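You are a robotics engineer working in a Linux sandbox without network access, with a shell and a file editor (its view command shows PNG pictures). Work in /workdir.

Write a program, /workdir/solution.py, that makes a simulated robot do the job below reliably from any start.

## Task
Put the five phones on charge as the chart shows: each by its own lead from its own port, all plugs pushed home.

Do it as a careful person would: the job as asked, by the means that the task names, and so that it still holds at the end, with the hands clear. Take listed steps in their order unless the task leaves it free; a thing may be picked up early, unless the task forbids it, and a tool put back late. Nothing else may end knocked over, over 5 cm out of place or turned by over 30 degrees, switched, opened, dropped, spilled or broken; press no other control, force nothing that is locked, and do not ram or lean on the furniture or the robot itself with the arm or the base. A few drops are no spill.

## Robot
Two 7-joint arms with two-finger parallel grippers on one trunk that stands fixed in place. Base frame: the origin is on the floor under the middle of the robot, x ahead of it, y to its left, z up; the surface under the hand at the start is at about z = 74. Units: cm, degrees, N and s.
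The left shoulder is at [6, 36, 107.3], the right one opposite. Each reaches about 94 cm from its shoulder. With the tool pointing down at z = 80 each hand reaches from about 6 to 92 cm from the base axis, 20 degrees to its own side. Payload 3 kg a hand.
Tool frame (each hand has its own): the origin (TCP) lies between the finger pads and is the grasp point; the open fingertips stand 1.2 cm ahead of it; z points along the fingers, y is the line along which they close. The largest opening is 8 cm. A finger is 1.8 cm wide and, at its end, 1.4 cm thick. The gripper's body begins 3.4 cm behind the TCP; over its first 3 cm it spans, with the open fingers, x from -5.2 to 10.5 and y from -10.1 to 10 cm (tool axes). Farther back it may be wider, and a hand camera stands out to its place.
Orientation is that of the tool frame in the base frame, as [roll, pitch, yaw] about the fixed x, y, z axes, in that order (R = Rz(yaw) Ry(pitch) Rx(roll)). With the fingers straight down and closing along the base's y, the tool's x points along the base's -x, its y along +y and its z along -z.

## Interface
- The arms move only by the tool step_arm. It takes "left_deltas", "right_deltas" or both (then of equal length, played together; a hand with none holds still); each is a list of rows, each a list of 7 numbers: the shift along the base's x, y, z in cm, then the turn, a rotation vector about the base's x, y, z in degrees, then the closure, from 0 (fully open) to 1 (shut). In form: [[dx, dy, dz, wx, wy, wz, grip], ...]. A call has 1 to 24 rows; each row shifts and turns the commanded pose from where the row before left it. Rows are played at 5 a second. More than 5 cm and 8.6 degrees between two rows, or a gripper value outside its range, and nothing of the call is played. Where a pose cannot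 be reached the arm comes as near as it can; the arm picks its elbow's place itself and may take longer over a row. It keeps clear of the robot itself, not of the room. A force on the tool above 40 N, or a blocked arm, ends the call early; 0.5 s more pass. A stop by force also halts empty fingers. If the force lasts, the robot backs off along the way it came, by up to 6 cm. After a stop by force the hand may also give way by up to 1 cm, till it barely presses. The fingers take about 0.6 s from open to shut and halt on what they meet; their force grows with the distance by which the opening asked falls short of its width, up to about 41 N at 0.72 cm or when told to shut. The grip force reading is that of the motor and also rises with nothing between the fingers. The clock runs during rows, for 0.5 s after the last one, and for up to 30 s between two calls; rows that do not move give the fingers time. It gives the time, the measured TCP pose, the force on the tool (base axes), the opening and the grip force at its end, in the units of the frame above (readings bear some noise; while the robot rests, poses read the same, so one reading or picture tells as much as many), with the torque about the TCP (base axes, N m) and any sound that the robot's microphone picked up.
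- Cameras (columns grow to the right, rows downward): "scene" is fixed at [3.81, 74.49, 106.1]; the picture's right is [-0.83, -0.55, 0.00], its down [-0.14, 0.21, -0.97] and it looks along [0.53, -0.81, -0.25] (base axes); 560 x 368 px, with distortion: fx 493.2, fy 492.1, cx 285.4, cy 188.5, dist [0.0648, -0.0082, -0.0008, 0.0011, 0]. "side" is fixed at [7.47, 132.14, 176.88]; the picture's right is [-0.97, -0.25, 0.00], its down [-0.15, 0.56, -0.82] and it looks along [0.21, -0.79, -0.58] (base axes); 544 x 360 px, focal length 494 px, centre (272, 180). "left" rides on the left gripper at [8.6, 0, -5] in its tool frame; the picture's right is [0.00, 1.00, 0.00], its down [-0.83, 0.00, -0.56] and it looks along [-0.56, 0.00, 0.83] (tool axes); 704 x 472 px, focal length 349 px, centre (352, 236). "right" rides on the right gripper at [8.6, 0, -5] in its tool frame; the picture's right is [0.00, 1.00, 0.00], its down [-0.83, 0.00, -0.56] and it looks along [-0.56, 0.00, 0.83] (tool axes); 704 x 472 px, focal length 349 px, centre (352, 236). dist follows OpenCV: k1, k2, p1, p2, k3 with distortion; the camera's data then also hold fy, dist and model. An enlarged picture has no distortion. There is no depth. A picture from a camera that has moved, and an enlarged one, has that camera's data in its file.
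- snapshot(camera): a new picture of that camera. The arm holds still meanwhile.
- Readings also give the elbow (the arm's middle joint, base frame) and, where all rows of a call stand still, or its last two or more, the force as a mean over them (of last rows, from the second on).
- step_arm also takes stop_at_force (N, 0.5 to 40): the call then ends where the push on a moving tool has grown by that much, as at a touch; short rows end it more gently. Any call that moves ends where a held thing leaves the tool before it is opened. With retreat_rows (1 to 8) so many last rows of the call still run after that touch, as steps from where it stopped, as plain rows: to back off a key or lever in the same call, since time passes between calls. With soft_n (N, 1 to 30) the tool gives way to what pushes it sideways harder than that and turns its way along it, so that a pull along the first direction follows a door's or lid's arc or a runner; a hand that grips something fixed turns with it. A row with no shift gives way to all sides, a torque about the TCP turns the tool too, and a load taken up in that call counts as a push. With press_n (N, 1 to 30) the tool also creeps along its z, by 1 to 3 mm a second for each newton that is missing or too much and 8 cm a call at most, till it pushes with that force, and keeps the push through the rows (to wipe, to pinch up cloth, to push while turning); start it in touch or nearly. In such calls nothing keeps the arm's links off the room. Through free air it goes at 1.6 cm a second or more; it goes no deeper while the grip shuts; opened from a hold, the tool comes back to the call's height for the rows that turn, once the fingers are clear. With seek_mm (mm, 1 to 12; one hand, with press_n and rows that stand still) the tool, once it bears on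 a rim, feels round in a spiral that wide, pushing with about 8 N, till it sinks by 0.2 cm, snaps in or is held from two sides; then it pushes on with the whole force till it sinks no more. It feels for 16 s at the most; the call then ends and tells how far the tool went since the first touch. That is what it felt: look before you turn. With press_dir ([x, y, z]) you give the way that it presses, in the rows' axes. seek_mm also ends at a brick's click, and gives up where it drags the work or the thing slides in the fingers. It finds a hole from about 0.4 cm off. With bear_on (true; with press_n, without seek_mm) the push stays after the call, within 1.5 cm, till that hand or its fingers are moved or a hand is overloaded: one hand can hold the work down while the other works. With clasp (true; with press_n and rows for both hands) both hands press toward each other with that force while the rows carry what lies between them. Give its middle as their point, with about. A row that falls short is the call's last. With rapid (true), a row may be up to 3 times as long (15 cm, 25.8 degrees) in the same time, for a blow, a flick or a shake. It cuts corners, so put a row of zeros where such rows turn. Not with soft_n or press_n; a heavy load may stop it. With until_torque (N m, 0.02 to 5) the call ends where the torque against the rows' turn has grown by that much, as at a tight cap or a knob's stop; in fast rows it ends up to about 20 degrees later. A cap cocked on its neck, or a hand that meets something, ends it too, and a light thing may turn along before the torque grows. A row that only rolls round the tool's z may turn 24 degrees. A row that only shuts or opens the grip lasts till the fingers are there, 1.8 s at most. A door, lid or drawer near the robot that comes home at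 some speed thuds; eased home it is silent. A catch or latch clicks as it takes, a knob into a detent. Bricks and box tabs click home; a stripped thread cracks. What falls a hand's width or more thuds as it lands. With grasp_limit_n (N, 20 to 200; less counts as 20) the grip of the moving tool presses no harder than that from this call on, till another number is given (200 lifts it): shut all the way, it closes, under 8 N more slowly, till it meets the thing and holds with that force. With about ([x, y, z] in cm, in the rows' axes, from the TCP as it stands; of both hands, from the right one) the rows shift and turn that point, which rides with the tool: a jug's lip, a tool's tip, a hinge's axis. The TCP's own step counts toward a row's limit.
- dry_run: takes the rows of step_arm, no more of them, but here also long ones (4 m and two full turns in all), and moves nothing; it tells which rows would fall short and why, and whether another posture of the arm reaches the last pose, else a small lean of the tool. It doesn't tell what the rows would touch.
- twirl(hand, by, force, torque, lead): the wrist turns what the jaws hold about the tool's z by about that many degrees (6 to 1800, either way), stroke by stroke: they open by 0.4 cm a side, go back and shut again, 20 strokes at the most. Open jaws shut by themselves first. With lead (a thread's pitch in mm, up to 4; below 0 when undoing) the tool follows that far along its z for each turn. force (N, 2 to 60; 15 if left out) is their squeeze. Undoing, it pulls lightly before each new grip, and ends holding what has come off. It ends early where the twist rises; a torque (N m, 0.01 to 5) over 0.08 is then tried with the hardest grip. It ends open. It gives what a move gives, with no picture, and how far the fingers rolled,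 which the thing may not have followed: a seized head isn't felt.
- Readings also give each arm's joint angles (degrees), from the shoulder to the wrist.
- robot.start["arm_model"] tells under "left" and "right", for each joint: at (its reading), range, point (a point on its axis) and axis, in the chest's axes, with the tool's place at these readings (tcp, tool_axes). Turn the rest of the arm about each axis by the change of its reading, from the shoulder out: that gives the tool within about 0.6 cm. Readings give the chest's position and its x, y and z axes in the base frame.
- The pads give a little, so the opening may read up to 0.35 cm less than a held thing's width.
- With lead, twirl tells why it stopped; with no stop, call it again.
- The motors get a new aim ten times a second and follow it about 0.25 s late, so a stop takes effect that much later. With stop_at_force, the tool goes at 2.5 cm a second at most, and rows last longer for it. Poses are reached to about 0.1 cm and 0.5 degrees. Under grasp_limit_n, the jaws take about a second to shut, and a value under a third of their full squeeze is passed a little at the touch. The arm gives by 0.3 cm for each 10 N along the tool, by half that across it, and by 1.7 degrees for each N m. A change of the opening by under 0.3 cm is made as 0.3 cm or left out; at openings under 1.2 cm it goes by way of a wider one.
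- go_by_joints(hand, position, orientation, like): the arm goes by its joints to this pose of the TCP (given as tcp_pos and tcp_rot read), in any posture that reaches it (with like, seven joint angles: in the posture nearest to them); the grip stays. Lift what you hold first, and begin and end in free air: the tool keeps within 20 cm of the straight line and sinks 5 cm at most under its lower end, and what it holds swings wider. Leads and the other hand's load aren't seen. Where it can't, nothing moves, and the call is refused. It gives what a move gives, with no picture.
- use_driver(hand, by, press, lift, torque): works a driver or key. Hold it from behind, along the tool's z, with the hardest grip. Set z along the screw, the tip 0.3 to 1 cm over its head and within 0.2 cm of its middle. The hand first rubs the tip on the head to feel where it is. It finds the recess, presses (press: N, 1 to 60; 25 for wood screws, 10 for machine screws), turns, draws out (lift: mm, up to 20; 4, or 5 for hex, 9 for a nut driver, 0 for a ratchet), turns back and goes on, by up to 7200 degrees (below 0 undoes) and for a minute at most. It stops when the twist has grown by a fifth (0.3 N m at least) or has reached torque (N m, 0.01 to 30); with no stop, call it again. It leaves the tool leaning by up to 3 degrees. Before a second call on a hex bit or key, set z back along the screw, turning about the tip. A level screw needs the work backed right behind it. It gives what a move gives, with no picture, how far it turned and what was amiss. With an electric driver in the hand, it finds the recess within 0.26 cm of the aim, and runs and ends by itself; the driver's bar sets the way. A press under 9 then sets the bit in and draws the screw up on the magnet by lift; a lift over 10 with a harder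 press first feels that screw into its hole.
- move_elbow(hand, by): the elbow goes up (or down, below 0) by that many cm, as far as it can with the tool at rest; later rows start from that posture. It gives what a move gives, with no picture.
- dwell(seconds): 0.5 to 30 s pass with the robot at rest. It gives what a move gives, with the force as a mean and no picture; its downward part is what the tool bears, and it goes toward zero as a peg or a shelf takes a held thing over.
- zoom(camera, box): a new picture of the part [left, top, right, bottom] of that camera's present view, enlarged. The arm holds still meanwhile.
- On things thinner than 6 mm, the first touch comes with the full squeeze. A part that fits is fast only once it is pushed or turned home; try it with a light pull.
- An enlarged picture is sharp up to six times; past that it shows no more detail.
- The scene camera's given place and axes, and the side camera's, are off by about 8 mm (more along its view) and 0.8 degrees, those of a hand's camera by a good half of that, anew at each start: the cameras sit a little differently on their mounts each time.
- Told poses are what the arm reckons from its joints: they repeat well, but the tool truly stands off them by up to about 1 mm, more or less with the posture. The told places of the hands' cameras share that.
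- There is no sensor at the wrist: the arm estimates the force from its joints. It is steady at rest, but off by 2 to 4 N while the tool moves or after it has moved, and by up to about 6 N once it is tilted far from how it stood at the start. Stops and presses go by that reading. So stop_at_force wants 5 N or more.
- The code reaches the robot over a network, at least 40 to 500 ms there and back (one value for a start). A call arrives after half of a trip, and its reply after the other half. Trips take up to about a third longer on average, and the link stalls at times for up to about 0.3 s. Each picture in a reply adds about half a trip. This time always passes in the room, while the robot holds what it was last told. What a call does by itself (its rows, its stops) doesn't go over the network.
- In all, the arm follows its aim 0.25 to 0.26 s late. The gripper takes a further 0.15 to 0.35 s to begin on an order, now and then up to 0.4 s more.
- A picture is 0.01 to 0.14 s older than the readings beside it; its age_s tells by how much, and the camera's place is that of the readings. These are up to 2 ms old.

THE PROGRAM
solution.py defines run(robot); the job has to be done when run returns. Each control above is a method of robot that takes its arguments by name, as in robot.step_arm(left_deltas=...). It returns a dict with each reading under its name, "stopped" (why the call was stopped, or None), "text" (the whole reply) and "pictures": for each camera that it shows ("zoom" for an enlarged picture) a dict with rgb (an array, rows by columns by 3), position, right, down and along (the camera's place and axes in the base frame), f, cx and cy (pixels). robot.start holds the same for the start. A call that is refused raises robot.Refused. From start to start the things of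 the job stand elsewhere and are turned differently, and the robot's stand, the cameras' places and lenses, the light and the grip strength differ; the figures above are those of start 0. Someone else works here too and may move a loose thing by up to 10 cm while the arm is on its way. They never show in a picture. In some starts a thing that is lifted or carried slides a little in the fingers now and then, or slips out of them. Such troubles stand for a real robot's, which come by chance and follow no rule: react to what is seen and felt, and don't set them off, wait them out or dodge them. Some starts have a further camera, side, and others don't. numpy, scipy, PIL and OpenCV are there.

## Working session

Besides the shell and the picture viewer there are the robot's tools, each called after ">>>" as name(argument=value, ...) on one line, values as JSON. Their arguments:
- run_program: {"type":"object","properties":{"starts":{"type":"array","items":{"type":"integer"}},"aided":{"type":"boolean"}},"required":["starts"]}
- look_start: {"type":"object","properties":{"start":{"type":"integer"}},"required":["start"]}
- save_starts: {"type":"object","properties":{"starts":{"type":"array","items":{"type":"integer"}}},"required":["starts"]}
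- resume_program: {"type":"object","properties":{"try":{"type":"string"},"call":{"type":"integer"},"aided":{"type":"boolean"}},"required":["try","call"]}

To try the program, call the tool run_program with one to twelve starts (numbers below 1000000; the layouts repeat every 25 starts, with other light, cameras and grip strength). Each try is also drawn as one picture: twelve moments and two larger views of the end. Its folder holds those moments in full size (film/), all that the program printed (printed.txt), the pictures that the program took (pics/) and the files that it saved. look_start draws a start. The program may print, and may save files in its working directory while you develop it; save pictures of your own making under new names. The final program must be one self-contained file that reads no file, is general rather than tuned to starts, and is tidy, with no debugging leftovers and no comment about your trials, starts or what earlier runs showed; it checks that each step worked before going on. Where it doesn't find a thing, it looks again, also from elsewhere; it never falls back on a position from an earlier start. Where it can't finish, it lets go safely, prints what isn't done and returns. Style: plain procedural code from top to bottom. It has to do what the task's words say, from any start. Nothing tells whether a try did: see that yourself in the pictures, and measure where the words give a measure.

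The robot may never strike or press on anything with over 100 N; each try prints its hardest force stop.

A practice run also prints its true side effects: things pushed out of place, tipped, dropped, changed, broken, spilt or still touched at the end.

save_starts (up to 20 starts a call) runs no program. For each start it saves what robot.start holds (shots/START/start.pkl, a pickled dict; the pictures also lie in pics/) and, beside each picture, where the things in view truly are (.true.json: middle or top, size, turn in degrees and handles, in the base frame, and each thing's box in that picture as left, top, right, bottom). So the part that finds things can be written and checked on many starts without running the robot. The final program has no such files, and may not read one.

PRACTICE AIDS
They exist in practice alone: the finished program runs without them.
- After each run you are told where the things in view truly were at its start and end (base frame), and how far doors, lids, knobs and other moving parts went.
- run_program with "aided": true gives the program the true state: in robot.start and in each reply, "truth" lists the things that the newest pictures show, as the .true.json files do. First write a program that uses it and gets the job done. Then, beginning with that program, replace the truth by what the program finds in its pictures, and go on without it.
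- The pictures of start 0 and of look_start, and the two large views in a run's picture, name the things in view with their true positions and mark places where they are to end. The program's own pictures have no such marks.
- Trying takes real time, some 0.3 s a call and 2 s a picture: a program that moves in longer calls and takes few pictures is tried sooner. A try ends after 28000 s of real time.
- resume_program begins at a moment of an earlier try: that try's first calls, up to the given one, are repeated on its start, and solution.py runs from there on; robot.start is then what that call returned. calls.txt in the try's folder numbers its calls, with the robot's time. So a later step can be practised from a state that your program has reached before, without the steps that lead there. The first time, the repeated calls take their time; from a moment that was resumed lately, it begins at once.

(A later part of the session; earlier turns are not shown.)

>>> run_program(starts=[6203,6308,6409,6510,6611,6712,6814,6916,7018,7120,7221,7322])

```text
start 6203: the program ran to its end; ended at 771 s after 417 calls; force stops 0; side effects: none; picture: runs/030_start6203/film.png
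truly, at the start (base frame, cm): blue charging lead middle [42.9, 13.5, 74.3]; blue flat plug middle [42.2, -12.5, 74.4], turned -178.0 degrees; blue oval plug middle [41.9, 39.2, 74.4], turned 11.0 degrees; pink charging lead middle [53.1, 0.3, 74.2]; pink flat plug middle [55.7, 26.4, 74.4], turned -5.0 degrees; pink oval plug middle [50.7, -25.8, 74.4], turned 175.0 degrees; white charging lead middle [39.5, 13.7, 74.2]; white flat plug middle [34.6, -12.2, 74.4], turned 169.0 degrees; white oval plug middle [45.2, 39.3, 74.4], turned -13.0 degrees; orange charging lead middle [50.0, 6.6, 74.2]; orange flat plug middle [51.0, 32.9, 74.4], turned -2.0 degrees; orange oval plug middle [49.1, -19.6, 74.4], turned 178.0 degrees; green charging lead middle [32.4, -3.4, 74.2]; green flat plug middle [31.2, 22.9, 74.4], turned 3.0 degrees; green oval plug middle [33.8, -29.5, 74.4], turned -177.0 degrees; purple cased phone middle [63.8, -18.3, 77.2], turned -90.0 degrees
truly, at the end (base frame, cm): blue charging lead middle [43.3, 17.6, 75.3]; blue flat plug middle [55.3, 14.7, 77.2], turned -90.0 degrees; blue oval plug middle [55.2, 24.9, 77.2], turned -90.0 degrees; pink charging lead middle [42.6, 2.6, 75.0]; pink flat plug middle [55.3, 11.1, 77.2], turned -90.0 degrees; pink oval plug middle [55.2, -9.9, 77.2], turned -90.0 degrees; white charging lead middle [43.2, 18.7, 75.5]; white flat plug middle [55.3, 7.5, 77.2], turned -90.0 degrees; white oval plug middle [55.2, 33.3, 77.2], turned -90.0 degrees; orange charging lead middle [44.1, -9.9, 75.2]; orange flat plug middle [55.3, 3.9, 77.2], turned -90.0 degrees; orange oval plug middle [55.2, -26.7, 77.2], turned -90.0 degrees; green charging lead middle [44.9, -3.4, 75.5]; green flat plug middle [55.3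, 0.3, 77.2], turned -90.0 degrees; green oval plug middle [55.2, -18.3, 77.2], turned -90.0 degrees; purple cased phone middle [63.8, -18.3, 77.2], turned -90.0 degrees

start 6308: the program ran to its end; ended at 646 s after 336 calls; force stops 0; side effects: none; picture: runs/030_start6308/film.png
truly, at the start (base frame, cm): blue charging lead middle [51.6, 16.7, 74.3]; blue flat plug middle [50.1, -9.5, 74.4], turned 176.0 degrees; blue oval plug middle [53.9, 42.8, 74.4], turned -4.0 degrees; pink charging lead middle [56.1, 6.4, 74.2]; pink flat plug middle [51.1, 32.2, 74.5], turned 12.0 degrees; pink oval plug middle [60.6, -19.4, 74.4], turned -170.0 degrees; white charging lead middle [39.3, 15.6, 74.2]; white flat plug middle [39.8, -10.6, 74.4], turned -179.0 degrees; white oval plug middle [38.9, 41.8, 74.4], turned 1.0 degrees; orange charging lead middle [51.0, 16.2, 74.2]; orange flat plug middle [45.1, 41.5, 74.4], turned 10.0 degrees; orange oval plug middle [56.3, -9.3, 74.4], turned -175.0 degrees; green charging lead middle [35.1, 1.7, 74.2]; green flat plug middle [35.4, 28.0, 74.4], turned 0.0 degrees; green oval plug middle [35.0, -24.5, 74.4], turned 180.0 degrees; grey cased phone middle [68.8, -21.7, 77.2], turned -90.0 degrees
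truly, at the end (base frame, cm): blue charging lead middle [52.2, 20.3, 75.9]; blue flat plug middle [60.3, 19.7, 77.2], turned -90.0 degrees; blue oval plug middle [60.2, 29.9, 77.2], turned -90.0 degrees; pink charging lead middle [47.9, 3.0, 75.2]; pink flat plug middle [60.3, 16.1, 77.2], turned -90.0 degrees; pink oval plug middle [60.2, -4.9, 77.2], turned -90.0 degrees; white charging lead middle [48.4, 23.5, 75.3]; white flat plug middle [60.3, 12.5, 77.2], turned -90.0 degrees; white oval plug middle [60.2, 38.3, 77.2], turned -90.0 degrees; orange charging lead middle [51.8, -1.6, 75.4]; orange flat plug middle [60.3, 8.9, 77.2], turned -90.0 degrees; orange oval plug middle [60.2, -21.6, 77.2], turned -91.0 degrees; green charging lead middle [49.3, 0.4, 75.5]; green flat plug middle [60.3, 5.3, 77.2], turned -90.0 degrees; green oval plug middle [60.2, -13.2, 77.2], turned -90.0 degrees; teal cased phone middle [68.8, 29.9, 77.2], turned -90.0 degrees

start 6409: the program ran to its end; ended at 391 s after 274 calls; force stops 0; side effects: none; picture: runs/030_start6409/film.png
truly, at the start (base frame, cm): blue charging lead middle [55.3, 13.5, 74.3]; blue flat plug middle [52.0, -12.5, 74.4], turned 173.0 degrees; blue oval plug middle [58.4, 39.3, 74.4], turned -6.0 degrees; pink charging lead middle [55.8, 5.3, 74.2]; pink flat plug middle [55.9, 31.6, 74.4], turned 0.0 degrees; pink oval plug middle [55.5, -20.8, 74.4], turned 179.0 degrees; white charging lead middle [46.6, -1.1, 74.3]; white flat plug middle [47.6, -27.2, 74.4], turned -175.0 degrees; white oval plug middle [44.4, 24.8, 74.4], turned 3.0 degrees; orange charging lead middle [49.7, 6.8, 74.3]; orange flat plug middle [49.7, 32.7, 74.4], turned -6.0 degrees; orange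 oval plug middle [49.6, -19.2, 74.4], turned 178.0 degrees; green charging lead middle [49.1, 15.5, 74.2]; green flat plug middle [54.6, 41.2, 74.4], turned -12.0 degrees; green oval plug middle [43.9, -10.0, 74.4], turned 174.0 degrees; purple cased phone middle [73.8, -13.3, 77.2], turned -90.0 degrees
truly, at the end (base frame, cm): blue charging lead middle [59.9, 21.5, 75.2]; blue flat plug middle [65.3, 19.7, 77.2], turned -90.0 degrees; blue oval plug middle [65.2, 29.9, 77.2], turned -90.0 degrees; pink charging lead middle [52.6, 4.9, 75.1]; pink flat plug middle [65.3, 16.1, 77.2], turned -90.0 degrees; pink oval plug middle [65.2, -4.9, 77.2], turned -90.0 degrees; white charging lead middle [53.0, 24.9, 75.3]; white flat plug middle [65.3, 12.5, 77.2], turned -90.0 degrees; white oval plug middle [65.2, 38.4, 77.1], turned -90.0 degrees; orange charging lead middle [56.9, -1.5, 76.0]; orange flat plug middle [65.3, 8.9, 77.2], turned -90.0 degrees; orange oval plug middle [65.2, -21.6, 77.2], turned -91.0 degrees; green charging lead middle [55.7, 0.8, 75.5]; green flat plug middle [65.3, 5.3, 77.2], turned -90.0 degrees; green oval plug middle [65.2, -13.4, 77.2], turned -90.0 degrees; purple cased phone middle [73.8, -13.3, 77.2], turned -90.0 degrees

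start 6510: the program ran to its end; ended at 594 s after 339 calls; force stops 1, the hardest at 40 N; side effects: none; picture: runs/030_start6510/film.png
truly, at the start (base frame, cm): blue charging lead middle [50.6, 4.7, 74.2]; blue flat plug middle [54.9, -21.0, 74.4], turned -175.0 degrees; blue oval plug middle [46.4, 30.5, 74.4], turned 9.0 degrees; pink charging lead middle [59.8, 3.5, 74.2]; pink flat plug middle [57.5, 29.7, 74.4], turned 5.0 degrees; pink oval plug middle [62.2, -22.6, 74.4], turned -175.0 degrees; white charging lead middle [52.6, 13.0, 74.2]; white flat plug middle [56.5, -12.8, 74.4], turned -177.0 degrees; white oval plug middle [49.1, 38.9, 74.4], turned 9.0 degrees; orange charging lead middle [52.9, -6.0, 74.4]; orange flat plug middle [56.0, 19.8, 74.4], turned -9.0 degrees; orange oval plug middle [50.1, -31.9, 74.4], turned 175.0 degrees; green charging lead middle [36.5, -10.2, 74.2]; green flat plug middle [37.2, 16.1, 74.4], turned -1.0 degrees; green oval plug middle [36.1, -36.4, 74.4], turned 179.0 degrees; grey cased phone middle [68.8, -31.7, 77.2], turned -90.0 degrees
truly, at the end (base frame, cm): blue charging lead middle [48.6, 9.9, 75.5]; blue flat plug middle [60.3, 9.7, 77.2], turned -89.0 degrees; blue oval plug middle [60.2, 19.9, 77.2], turned -90.0 degrees; pink charging lead middle [47.8, -2.9, 75.2]; pink flat plug middle [60.3, 6.1, 77.2], turned -90.0 degrees; pink oval plug middle [60.2, -14.8, 77.2], turned -90.0 degrees; white charging lead middle [48.6, 13.4, 75.1]; white flat plug middle [60.3, 2.5, 77.2], turned -90.0 degrees; white oval plug middle [60.1, 28.3, 77.1], turned -90.0 degrees; orange charging lead middle [51.1, -12.0, 76.0]; orange flat plug middle [60.3, -1.1, 77.2],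 turned -90.0 degrees; orange oval plug middle [60.2, -31.6, 77.2], turned -90.0 degrees; green charging lead middle [49.1, -10.7, 75.3]; green flat plug middle [60.3, -4.7, 77.2], turned -90.0 degrees; green oval plug middle [60.2, -23.3, 77.2], turned -90.0 degrees; purple cased phone middle [68.8, -23.3, 77.2], turned -90.0 degrees

start 6611: the program ran to its end; ended at 665 s after 384 calls; force stops 2, the hardest at 40 N; side effects: none; picture: runs/030_start6611/film.png
truly, at the start (base frame, cm): blue charging lead middle [61.1, 12.6, 74.3]; blue flat plug middle [58.7, -12.5, 74.5], turned 154.0 degrees; blue oval plug middle [58.5, 38.4, 74.4], turned 1.0 degrees; pink charging lead middle [61.2, -4.6, 74.2]; pink flat plug middle [56.5, 21.0, 74.4], turned 8.0 degrees; pink oval plug middle [65.1, -30.2, 74.4], turned -173.0 degrees; white charging lead middle [50.7, 16.0, 74.3]; white flat plug middle [47.2, -10.1, 74.4], turned 173.0 degrees; white oval plug middle [53.8, 41.9, 74.4], turned -7.0 degrees; orange charging lead middle [50.1, 10.2, 74.2]; orange flat plug middle [49.7, 36.0, 74.4], turned -6.0 degrees; orange oval plug middle [50.6, -15.7, 74.4], turned -180.0 degrees; green charging lead middle [40.9, -6.0, 74.2]; green flat plug middle [41.6, 20.3, 74.4], turned -1.0 degrees; green oval plug middle [40.4, -32.2, 74.4], turned 179.0 degrees; purple cased phone middle [73.8, -18.3, 77.2], turned -90.0 degrees
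truly, at the end (base frame, cm): blue charging lead middle [60.5, 11.4, 75.9]; blue flat plug middle [65.3, 14.7, 77.2], turned -90.0 degrees; blue oval plug middle [65.2, 24.9, 77.2], turned -90.0 degrees; pink charging lead middle [53.0, -1.0, 75.0]; pink flat plug middle [65.2, 11.1, 77.1], turned -90.0 degrees; pink oval plug middle [65.2, -9.9, 77.2], turned -90.0 degrees; white charging lead middle [53.6, 18.2, 75.2]; white flat plug middle [65.3, 7.5, 77.2], turned -90.0 degrees; white oval plug middle [65.2, 33.2, 77.2], turned -90.0 degrees; orange charging lead middle [55.8, -7.3, 75.9]; orange flat plug middle [65.3, 3.9, 77.2], turned -90.0 degrees; orange oval plug middle [65.2, -26.7, 77.2], turned -90.0 degrees; green charging lead middle [54.2, -5.9, 75.3]; green flat plug middle [65.3, 0.3, 77.2], turned -90.0 degrees; green oval plug middle [65.2, -18.3, 77.2], turned -90.0 degrees; purple cased phone middle [73.8, -18.3, 77.2], turned -90.0 degrees

start 6712: the program ran to its end; ended at 623 s after 390 calls; force stops 3, the hardest at 40 N; side effects: none; picture: runs/030_start6712/film.png
truly, at the start (base frame, cm): blue charging lead middle [59.0, -5.7, 74.2]; blue flat plug middle [59.2, -32.0, 74.4], turned -180.0 degrees; blue oval plug middle [58.9, 20.4, 74.4], turned 0.0 degrees; pink charging lead middle [53.2, -6.4, 74.3]; pink flat plug middle [53.7, 19.9, 74.4], turned -2.0 degrees; pink oval plug middle [53.2, -32.6, 74.5], turned 179.0 degrees; white charging lead middle [39.9, -1.2, 74.5]; white flat plug middle [38.4, -26.4, 74.8], turned 151.0 degrees; white oval plug middle [37.4, 24.8, 74.5], turned 4.0 degrees; orange charging lead middle [55.2, -15.4, 74.3]; orange flat plug middle [60.5, 10.3, 74.5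], turned -16.0 degrees; orange oval plug middle [50.5, -41.2, 74.4], turned 169.0 degrees; green charging lead middle [39.2, -9.7, 74.3]; green flat plug middle [36.4, 16.3, 74.6], turned 13.0 degrees; green oval plug middle [40.9, -35.6, 74.4], turned -173.0 degrees; teal cased phone middle [68.8, 14.9, 77.2], turned -90.0 degrees
truly, at the end (base frame, cm): blue charging lead middle [48.7, 6.4, 75.3]; blue flat plug middle [60.3, 4.7, 77.2], turned -90.0 degrees; blue oval plug middle [60.2, 14.9, 77.2], turned -90.0 degrees; pink charging lead middle [47.5, -9.4, 75.2]; pink flat plug middle [60.3, 1.1, 77.2], turned -90.0 degrees; pink oval plug middle [60.2, -19.9, 77.2], turned -90.0 degrees; white charging lead middle [48.6, 7.9, 75.5]; white flat plug middle [60.3, -2.5, 77.2], turned -90.0 degrees; white oval plug middle [60.2, 23.3, 77.2], turned -90.0 degrees; orange charging lead middle [51.6, -16.8, 75.6]; orange flat plug middle [60.3, -6.1, 77.2], turned -91.0 degrees; orange oval plug middle [60.2, -36.7, 77.2], turned -90.0 degrees; green charging lead middle [49.3, -14.6, 75.5]; green flat plug middle [60.3, -9.7, 77.2], turned -90.0 degrees; green oval plug middle [60.2, -28.3, 77.2], turned -90.0 degrees; purple cased phone middle [68.8, -28.3, 77.2], turned -90.0 degrees

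start 6814: the program ran to its end; ended at 613 s after 326 calls; force stops 0; side effects: none; picture: runs/030_start6814/film.png
truly, at the start (base frame, cm): blue charging lead middle [52.7, -3.3, 74.2]; blue flat plug middle [48.9, -29.2, 74.4], turned 172.0 degrees; blue oval plug middle [56.2, 22.6, 74.4], turned -8.0 degrees; pink charging lead middle [49.3, 9.2, 74.3]; pink flat plug middle [45.1, 34.8, 74.4], turned 12.0 degrees; pink oval plug middle [57.1, -15.6, 74.4], turned -158.0 degrees; white charging lead middle [41.3, 11.4, 74.3]; white flat plug middle [42.5, -14.8, 74.5], turned 179.0 degrees; white oval plug middle [40.4, 37.6, 74.4], turned 2.0 degrees; orange charging lead middle [42.1, -2.2, 74.2]; orange flat plug middle [43.4, 24.0, 74.4], turned -3.0 degrees; orange oval plug middle [41.0, -28.2, 74.4], turned 178.0 degrees; green charging lead middle [37.1, -3.9, 74.2]; green flat plug middle [36.7, 22.4, 74.4], turned 1.0 degrees; green oval plug middle [37.6, -30.1, 74.4], turned -179.0 degrees; grey cased phone middle [68.8, -26.7, 77.2], turned -90.0 degrees
truly, at the end (base frame, cm): blue charging lead middle [54.9, 12.3, 75.5]; blue flat plug middle [60.3, 14.7, 77.2], turned -90.0 degrees; blue oval plug middle [60.2, 24.9, 77.2], turned 90.0 degrees; pink charging lead middle [48.7, 1.2, 75.1]; pink flat plug middle [60.3, 11.1, 77.2], turned -90.0 degrees; pink oval plug middle [60.2, -9.9, 77.2], turned -90.0 degrees; white charging lead middle [48.5, 18.1, 75.4]; white flat plug middle [60.3, 7.5, 77.2], turned -90.0 degrees; white oval plug middle [60.2, 33.3, 77.2], turned -90.0 degrees; orange charging lead middle [49.3, -9.2, 75.2]; orange flat plug middle [60.3, 3.9, 77.2], turned -90.0 degrees; orange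 oval plug middle [60.2, -26.7, 77.2], turned -90.0 degrees; green charging lead middle [49.2, -4.6, 75.5]; green flat plug middle [60.3, 0.3, 77.2], turned -90.0 degrees; green oval plug middle [60.2, -18.2, 77.2], turned -90.0 degrees; purple cased phone middle [68.8, -18.3, 77.2], turned -90.0 degrees

start 6916: the program ran to its end; ended at 573 s after 335 calls; force stops 0; side effects: none; picture: runs/030_start6916/film.png
truly, at the start (base frame, cm): blue charging lead middle [51.3, 7.5, 74.2]; blue flat plug middle [50.2, -18.8, 74.4], turned 178.0 degrees; blue oval plug middle [52.4, 33.7, 74.4], turned -2.0 degrees; pink charging lead middle [59.5, -4.0, 74.2]; pink flat plug middle [58.2, 22.2, 74.4], turned -1.0 degrees; pink oval plug middle [61.4, -30.0, 74.4], turned -177.0 degrees; white charging lead middle [38.4, -2.8, 74.2]; white flat plug middle [35.3, -28.8, 74.4], turned 173.0 degrees; white oval plug middle [41.6, 23.2, 74.4], turned -7.0 degrees; orange charging lead middle [56.4, -13.5, 74.3]; orange flat plug middle [62.0, 12.2, 74.4], turned -14.0 degrees; orange oval plug middle [51.8, -39.3, 74.4], turned 170.0 degrees; green charging lead middle [42.9, -4.3, 74.2]; green flat plug middle [45.5, 21.8, 74.4], turned -6.0 degrees; green oval plug middle [40.4, -30.4, 74.4], turned 174.0 degrees; teal cased phone middle [68.8, 14.9, 77.2], turned -90.0 degrees
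truly, at the end (base frame, cm): blue charging lead middle [47.6, 8.0, 75.3]; blue flat plug middle [60.2, 4.6, 77.3], turned -88.0 degrees; blue oval plug middle [60.2, 14.9, 77.2], turned -90.0 degrees; pink charging lead middle [48.1, -6.9, 75.1]; pink flat plug middle [60.3, 1.1, 77.2], turned -90.0 degrees; pink oval plug middle [60.2, -19.9, 77.2], turned -90.0 degrees; white charging lead middle [47.9, 9.4, 75.5]; white flat plug middle [60.3, -2.5, 77.2], turned -90.0 degrees; white oval plug middle [59.9, 23.3, 77.2], turned -90.0 degrees; orange charging lead middle [49.3, -19.8, 75.2]; orange flat plug middle [60.3, -6.1, 77.2], turned -90.0 degrees; orange oval plug middle [60.2, -36.7, 77.2], turned -90.0 degrees; green charging lead middle [51.3, -12.0, 75.9]; green flat plug middle [60.3, -9.7, 77.2], turned -90.0 degrees; green oval plug middle [60.2, -28.3, 77.2], turned -90.0 degrees; purple cased phone middle [68.8, -28.3, 77.2], turned -90.0 degrees

start 7018: the program ran to its end; ended at 494 s after 317 calls; force stops 0; side effects: none; picture: runs/030_start7018/film.png
truly, at the start (base frame, cm): blue charging lead middle [62.8, 6.1, 74.3]; blue flat plug middle [68.4, -19.5, 74.4], turned -169.0 degrees; blue oval plug middle [57.9, 31.8, 74.4], turned 7.0 degrees; pink charging lead middle [63.1, -2.2, 74.4]; pink flat plug middle [67.0, 23.7, 74.7], turned -9.0 degrees; pink oval plug middle [59.7, -28.1, 74.4], turned 172.0 degrees; white charging lead middle [60.3, 9.6, 74.3]; white flat plug middle [57.1, -16.2, 74.4], turned 172.0 degrees; white oval plug middle [63.0, 35.4, 74.4], turned 3.0 degrees; orange charging lead middle [66.1, 7.0, 74.2]; orange flat plug middle [67.7, 33.0, 74.4], turned -3.0 degrees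; orange oval plug middle [64.9, -18.9, 74.4], turned -176.0 degrees; green charging lead middle [51.0, -12.4, 74.2]; green flat plug middle [47.2, 13.6, 74.4], turned 9.0 degrees; green oval plug middle [55.0, -38.3, 74.4], turned -171.0 degrees; teal cased phone middle [78.8, 19.9, 77.2], turned -90.0 degrees
truly, at the end (base frame, cm): blue charging lead middle [59.6, 11.9, 75.4]; blue flat plug middle [70.3, 9.7, 77.2], turned -90.0 degrees; blue oval plug middle [70.2, 19.9, 77.2], turned -90.0 degrees; pink charging lead middle [58.0, -3.0, 75.0]; pink flat plug middle [70.3, 6.1, 77.2], turned -90.0 degrees; pink oval plug middle [70.2, -15.0, 77.1], turned -90.0 degrees; white charging lead middle [59.3, 12.3, 75.4]; white flat plug middle [70.3, 2.5, 77.2], turned -90.0 degrees; white oval plug middle [70.2, 28.3, 77.2], turned -90.0 degrees; orange charging lead middle [61.1, -12.5, 75.0]; orange flat plug middle [70.3, -1.1, 77.2], turned -90.0 degrees; orange oval plug middle [70.2, -31.7, 77.2], turned -90.0 degrees; green charging lead middle [59.2, -9.4, 75.4]; green flat plug middle [70.3, -4.7, 77.2], turned -90.0 degrees; green oval plug middle [70.2, -23.3, 77.2], turned -90.0 degrees; teal cased phone middle [78.8, 19.9, 77.2], turned -90.0 degrees

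start 7120: the program ran to its end; ended at 540 s after 357 calls; force stops 0; side effects: none; picture: runs/030_start7120/film.png
truly, at the start (base frame, cm): blue charging lead middle [50.8, 1.7, 74.3]; blue flat plug middle [46.8, -24.2, 74.5], turned 171.0 degrees; blue oval plug middle [54.6, 27.6, 74.4], turned -9.0 degrees; pink charging lead middle [59.4, -8.2, 74.2]; pink flat plug middle [57.4, 18.0, 74.4], turned 4.0 degrees; pink oval plug middle [61.5, -34.3, 74.4], turned -176.0 degrees; white charging lead middle [51.4, 2.1, 74.3]; white flat plug middle [54.3, -23.7, 74.4], turned 179.0 degrees; white oval plug middle [47.3, 27.4, 74.4], turned -3.0 degrees; orange charging lead middle [47.4, -15.6, 74.2]; orange flat plug middle [44.6, 10.6, 74.4], turned 6.0 degrees; orange oval plug middle [50.2, -41.6, 74.4], turned -174.0 degrees; green charging lead middle [37.3, -13.4, 74.2]; green flat plug middle [35.4, 12.9, 74.4], turned 4.0 degrees; green oval plug middle [39.3, -39.5, 74.4], turned -176.0 degrees; purple cased phone middle [68.8, -23.3, 77.2], turned -90.0 degrees
truly, at the end (base frame, cm): blue charging lead middle [50.4, 7.8, 75.4]; blue flat plug middle [60.3, 9.7, 77.2], turned -90.0 degrees; blue oval plug middle [59.9, 19.9, 77.2], turned 90.0 degrees; pink charging lead middle [48.5, -6.4, 75.0]; pink flat plug middle [60.3, 6.1, 77.2], turned -90.0 degrees; pink oval plug middle [60.2, -14.8, 77.2], turned -90.0 degrees; white charging lead middle [50.6, 10.4, 75.5]; white flat plug middle [60.3, 2.5, 77.2], turned -90.0 degrees; white oval plug middle [60.2, 28.3, 77.2], turned -90.0 degrees; orange charging lead middle [49.3, -14.4, 75.4]; orange flat plug middle [60.3, -1.1, 77.2], turned -90.0 degrees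; orange oval plug middle [60.2, -31.6, 77.2], turned -90.0 degrees; green charging lead middle [47.7, -12.8, 75.4]; green flat plug middle [60.3, -4.7, 77.2], turned -90.0 degrees; green oval plug middle [60.2, -23.3, 77.2], turned -90.0 degrees; teal cased phone middle [68.5, 19.9, 77.2], turned -90.0 degrees

start 7221: the program ran to its end; ended at 968 s after 536 calls; force stops 1, the hardest at 40 N; side effects: none; picture: runs/030_start7221/film.png
truly, at the start (base frame, cm): blue charging lead middle [61.9, 7.4, 74.3]; blue flat plug middle [57.6, -18.5, 74.5], turned 168.0 degrees; blue oval plug middle [65.4, 33.4, 74.4], turned -7.0 degrees; pink charging lead middle [69.5, -12.0, 74.2]; pink flat plug middle [68.5, 14.3, 74.4], turned 2.0 degrees; pink oval plug middle [70.5, -38.1, 74.4], turned -178.0 degrees; white charging lead middle [46.3, -3.5, 74.2]; white flat plug middle [45.2, -29.7, 74.4], turned 178.0 degrees; white oval plug middle [47.5, 22.7, 74.4], turned -3.0 degrees; orange charging lead middle [58.6, -7.0, 74.2]; orange flat plug middle [57.3, 19.2, 74.4], turned 4.0 degrees; orange oval plug middle [60.4, -33.2, 74.4], turned -177.0 degrees; green charging lead middle [52.2, -20.3, 74.3]; green flat plug middle [45.6, 5.1, 74.5], turned 16.0 degrees; green oval plug middle [58.2, -45.8, 74.4], turned -167.0 degrees; teal cased phone middle [78.8, 14.9, 77.2], turned -90.0 degrees
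truly, at the end (base frame, cm): blue charging lead middle [59.4, 4.9, 75.4]; blue flat plug middle [70.3, 4.8, 77.2], turned -90.0 degrees; blue oval plug middle [70.2, 14.9, 77.2], turned -90.0 degrees; pink charging lead middle [57.8, -11.0, 75.0]; pink flat plug middle [70.3, 1.1, 77.2], turned -90.0 degrees; pink oval plug middle [70.2, -19.8, 77.2], turned -90.0 degrees; white charging lead middle [63.6, 9.9, 76.4]; white flat plug middle [70.3, -2.4, 77.2], turned -90.0 degrees; white oval plug middle [70.2, 23.3, 77.2], turned 90.0 degrees; orange charging lead middle [60.5, -17.5, 75.9]; orange flat plug middle [70.3, -6.1, 77.2], turned -90.0 degrees; orange oval plug middle [70.2, -36.7, 77.2], turned -90.0 degrees; green charging lead middle [58.8, -16.2, 75.4]; green flat plug middle [70.3, -9.6, 77.2], turned -90.0 degrees; green oval plug middle [70.2, -28.2, 77.2], turned -90.0 degrees; teal cased phone middle [78.8, 14.9, 77.2], turned -90.0 degrees

start 7322: the program ran to its end; ended at 479 s after 309 calls; force stops 0; side effects: none; picture: runs/030_start7322/film.png
truly, at the start (base frame, cm): blue charging lead middle [46.8, 2.1, 74.2]; blue flat plug middle [43.9, -24.0, 74.4], turned 174.0 degrees; blue oval plug middle [49.7, 28.2, 74.4], turned -6.0 degrees; pink charging lead middle [52.2, -4.9, 74.2]; pink flat plug middle [53.0, 21.4, 74.4], turned -2.0 degrees; pink oval plug middle [51.5, -31.1, 74.4], turned 178.0 degrees; white charging lead middle [48.0, -9.9, 74.2]; white flat plug middle [46.3, -36.1, 74.4], turned 176.0 degrees; white oval plug middle [49.8, 16.2, 74.4], turned -4.0 degrees; orange charging lead middle [37.8, 1.6, 74.2]; orange flat plug middle [37.5, 27.9, 74.4], turned 1.0 degrees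; orange oval plug middle [38.3, -24.6, 74.4], turned -179.0 degrees; green charging lead middle [35.2, -18.1, 74.2]; green flat plug middle [33.2, 8.2, 74.4], turned 5.0 degrees; green oval plug middle [37.5, -44.1, 74.4], turned -175.0 degrees; teal cased phone middle [63.8, 14.9, 77.2], turned -90.0 degrees
truly, at the end (base frame, cm): blue charging lead middle [44.1, 5.2, 75.6]; blue flat plug middle [55.3, 4.7, 77.2], turned -90.0 degrees; blue oval plug middle [55.2, 14.9, 77.2], turned -90.0 degrees; pink charging lead middle [43.3, -9.1, 75.1]; pink flat plug middle [55.3, 1.1, 77.2], turned -90.0 degrees; pink oval plug middle [55.2, -19.9, 77.2], turned -90.0 degrees; white charging lead middle [44.3, 6.7, 75.4]; white flat plug middle [55.3, -2.5, 77.2], turned -90.0 degrees; white oval plug middle [55.2, 23.3, 77.2], turned 90.0 degrees; orange charging lead middle [45.5, -17.5, 76.0]; orange flat plug middle [55.3, -6.1, 77.2], turned -90.0 degrees; orange oval plug middle [55.2, -36.7, 77.2], turned -90.0 degrees; green charging lead middle [44.0, -16.0, 75.4]; green flat plug middle [55.3, -9.7, 77.2], turned -90.0 degrees; green oval plug middle [55.2, -28.3, 77.2], turned -90.0 degrees; purple cased phone middle [63.8, -28.3, 77.2], turned -90.0 degrees
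```

```bash
cd /workdir && for d in runs/030_*; do echo $d $(cat $d/printed.txt | head -3); done; ls runs/030_start6916 runs/030_start6916/film; ls runs/030_start6916/pics | tail -30; grep -n -i snap runs/030_start6916/calls.txt | head -20; tail -50 runs/030_start6916/calls.txt | cut -c1-200
```

```text
runs/030_start6203
runs/030_start6308
runs/030_start6409
runs/030_start6510
runs/030_start6611
runs/030_start6712
runs/030_start6814
runs/030_start6916
runs/030_start7018
runs/030_start7120
runs/030_start7221
runs/030_start7322
runs/030_start6916:
calls.txt
film
film.png
pics
printed.txt
solution.py

runs/030_start6916/film:
00_0s.png
01_27s.png
02_51s.png
03_84s.png
04_108s.png
05_138s.png
06_176s.png
07_223s.png
08_277s.png
09_389s.png
10_481s.png
11_573s.png
321_zoom.json
321_zoom.png
330_left.json
330_left.png
331_right.json
331_right.png
335_right.json
335_right.png
342_zoom.json
342_zoom.png
345_zoom.json
345_zoom.png
347_zoom.json
347_zoom.png
356_left.json
356_left.png
357_right.json
357_right.png
361_right.json
361_right.png
367_zoom.json
367_zoom.png
370_zoom.json
370_zoom.png
372_zoom.json
372_zoom.png
381_left.json
381_left.png
382_right.json
382_right.png
3:3 3.9 s snapshot
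4:4 4.4 s snapshot
13:13 13.8 s snapshot
14:14 14.2 s snapshot
17:17 21.4 s snapshot
18:18 21.7 s snapshot
22:22 30.1 s snapshot
24:24 32.2 s snapshot
27:27 36.9 s snapshot
28:28 37.3 s snapshot
32:32 46.0 s snapshot
40:40 62.3 s snapshot
41:41 62.7 s snapshot
45:45 71.5 s snapshot
54:54 91.2 s snapshot
55:55 91.6 s snapshot
59:59 100.3 s snapshot
67:67 114.7 s snapshot
68:68 115.1 s snapshot
72:72 123.5 s snapshot
286 496.8 s snapshot
287 497.1 s snapshot
288 500.4 s go_by_joints
289 503.2 s go_by_joints
290 504.7 s step_arm
291 505.0 s snapshot
292 506.5 s step_arm
293 507.7 s step_arm
294 509.0 s step_arm
295 510.8 s step_arm
296 512.1 s step_arm
297 512.4 s zoom
298 517.4 s step_arm
299 518.5 s step_arm
300 518.8 s zoom
301 519.9 s step_arm
302 520.1 s zoom
303 522.2 s step_arm
304 527.1 s step_arm
305 528.5 s step_arm
306 529.5 s step_arm
307 531.2 s step_arm
308 533.2 s go_by_joints
309 535.0 s go_by_joints
310 535.3 s snapshot
311 535.7 s snapshot
312 539.0 s go_by_joints
313 541.1 s go_by_joints
314 542.4 s step_arm
315 542.7 s snapshot
316 544.3 s step_arm
317 545.6 s step_arm
318 547.0 s step_arm
319 548.7 s step_arm
320 550.1 s step_arm
321 550.4 s zoom
322 554.4 s step_arm
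323 555.6 s step_arm
324 555.8 s zoom
325 556.9 s step_arm
326 557.2 s zoom
327 559.4 s step_arm
328 564.0 s step_arm
329 565.7 s step_arm
330 566.7 s step_arm
331 568.5 s step_arm
332 570.6 s go_by_joints
333 572.4 s go_by_joints
334 572.7 s snapshot
335 573.1 s snapshot
```

View /workdir/runs/030_start6916/film.png

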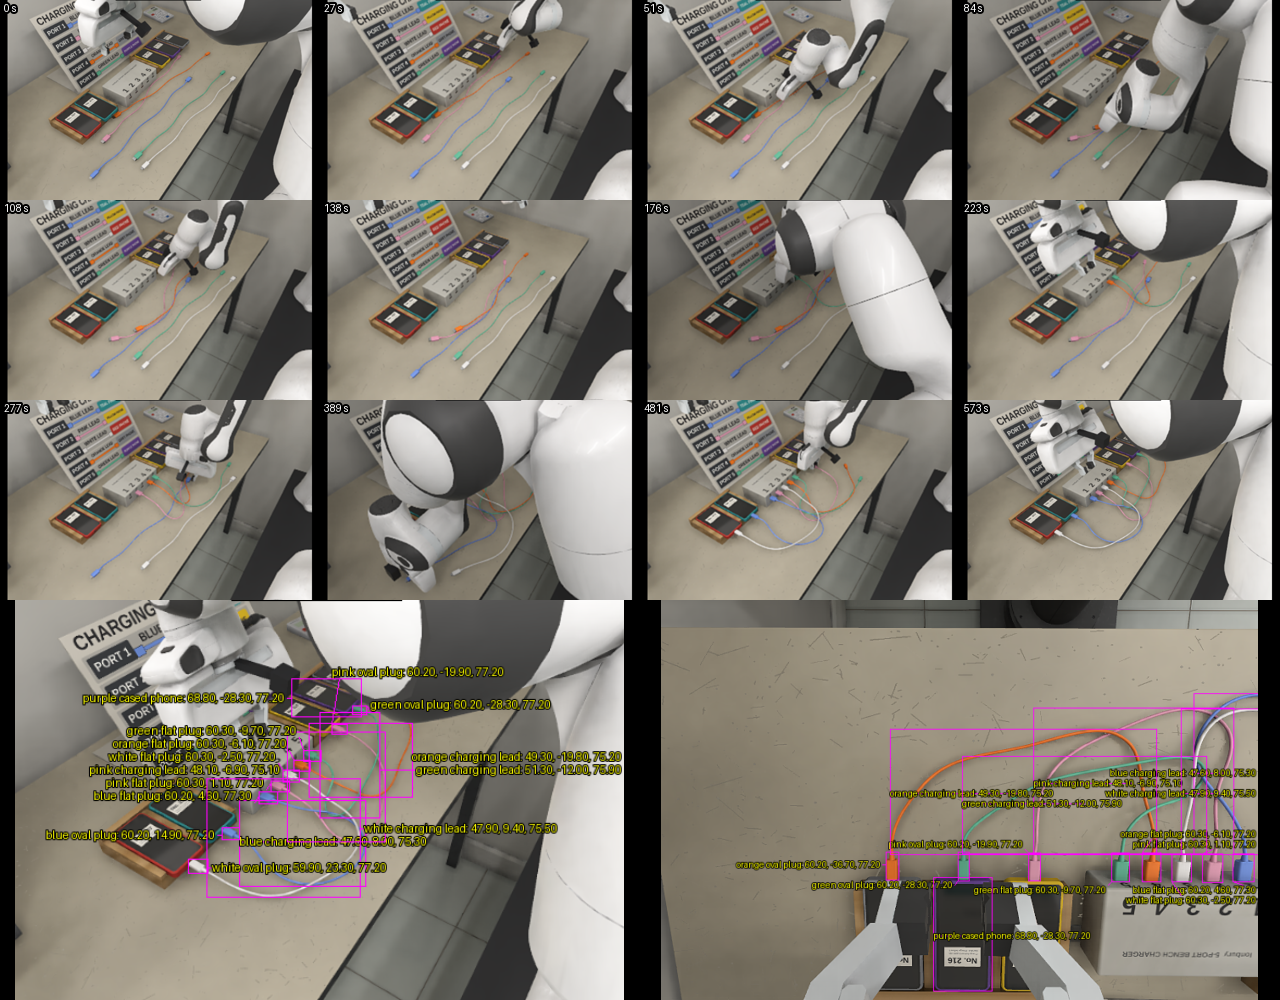

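```bash
cd /workdir && ls runs/030_start6916/pics | grep left.png | tr '\n' ' ' && cat > chk.py <<'E'
import sys,json,glob,numpy as np,cv2
from PIL import Image
def load(f):
    j=json.load(open(f.replace('.png','.json'))); j['rgb']=np.array(Image.open(f).convert('RGB')); return j
import solution as S
def crop(f,x,y,hx=3.5,hy=8):
    p=load(f)
    pic=dict(rgb=p['rgb'],**{k:np.array(p[k],float) for k in('position','right','down','along')},f=p.get('f') or p.get('fx'),cx=p['cx'],cy=p['cy'])
    pts=S.grid_points(np.arange(x+hx,x-hx,-0.015),np.arange(y+hy,y-hy,-0.015),77.6)
    return np.nan_to_num(S.sample(pic['rgb'],S.project(pic,pts))).astype(np.uint8)
if __name__=='__main__':
    x,y=float(sys.argv[1]),float(sys.argv[2])
    Image.fromarray(np.vstack([crop(f,x,y) for f in sys.argv[3:]])).save('view/a.png')
E
cat runs/030_start6916/pics/381_left.json; python3 chk.py 61.5 19.5 $(ls runs/030_start6916/pics/*_left.png | sed -n 5p) runs/030_start6916/pics/381_left.png
```

```text
000_left.png 003_left.png 015_left.png 020_left.png 032_left.png 050_left.png 056_left.png 069_left.png 086_left.png 102_left.png 108_left.png 130_left.png 136_left.png 157_left.png 162_left.png 183_left.png 209_left.png 228_left.png 233_left.png 254_left.png 259_left.png 280_left.png 285_left.png 306_left.png 330_left.png 356_left.png 381_left.png {"position": [46.25, 15.23, 110.04], "right": [0.0005, 1.0, 0.0021], "down": [0.9861, -0.0009, 0.1662], "along": [0.1662, 0.0021, -0.9861], "f": 348.7, "cx": 352.0, "cy": 236.0, "age_s": 0.034}
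```

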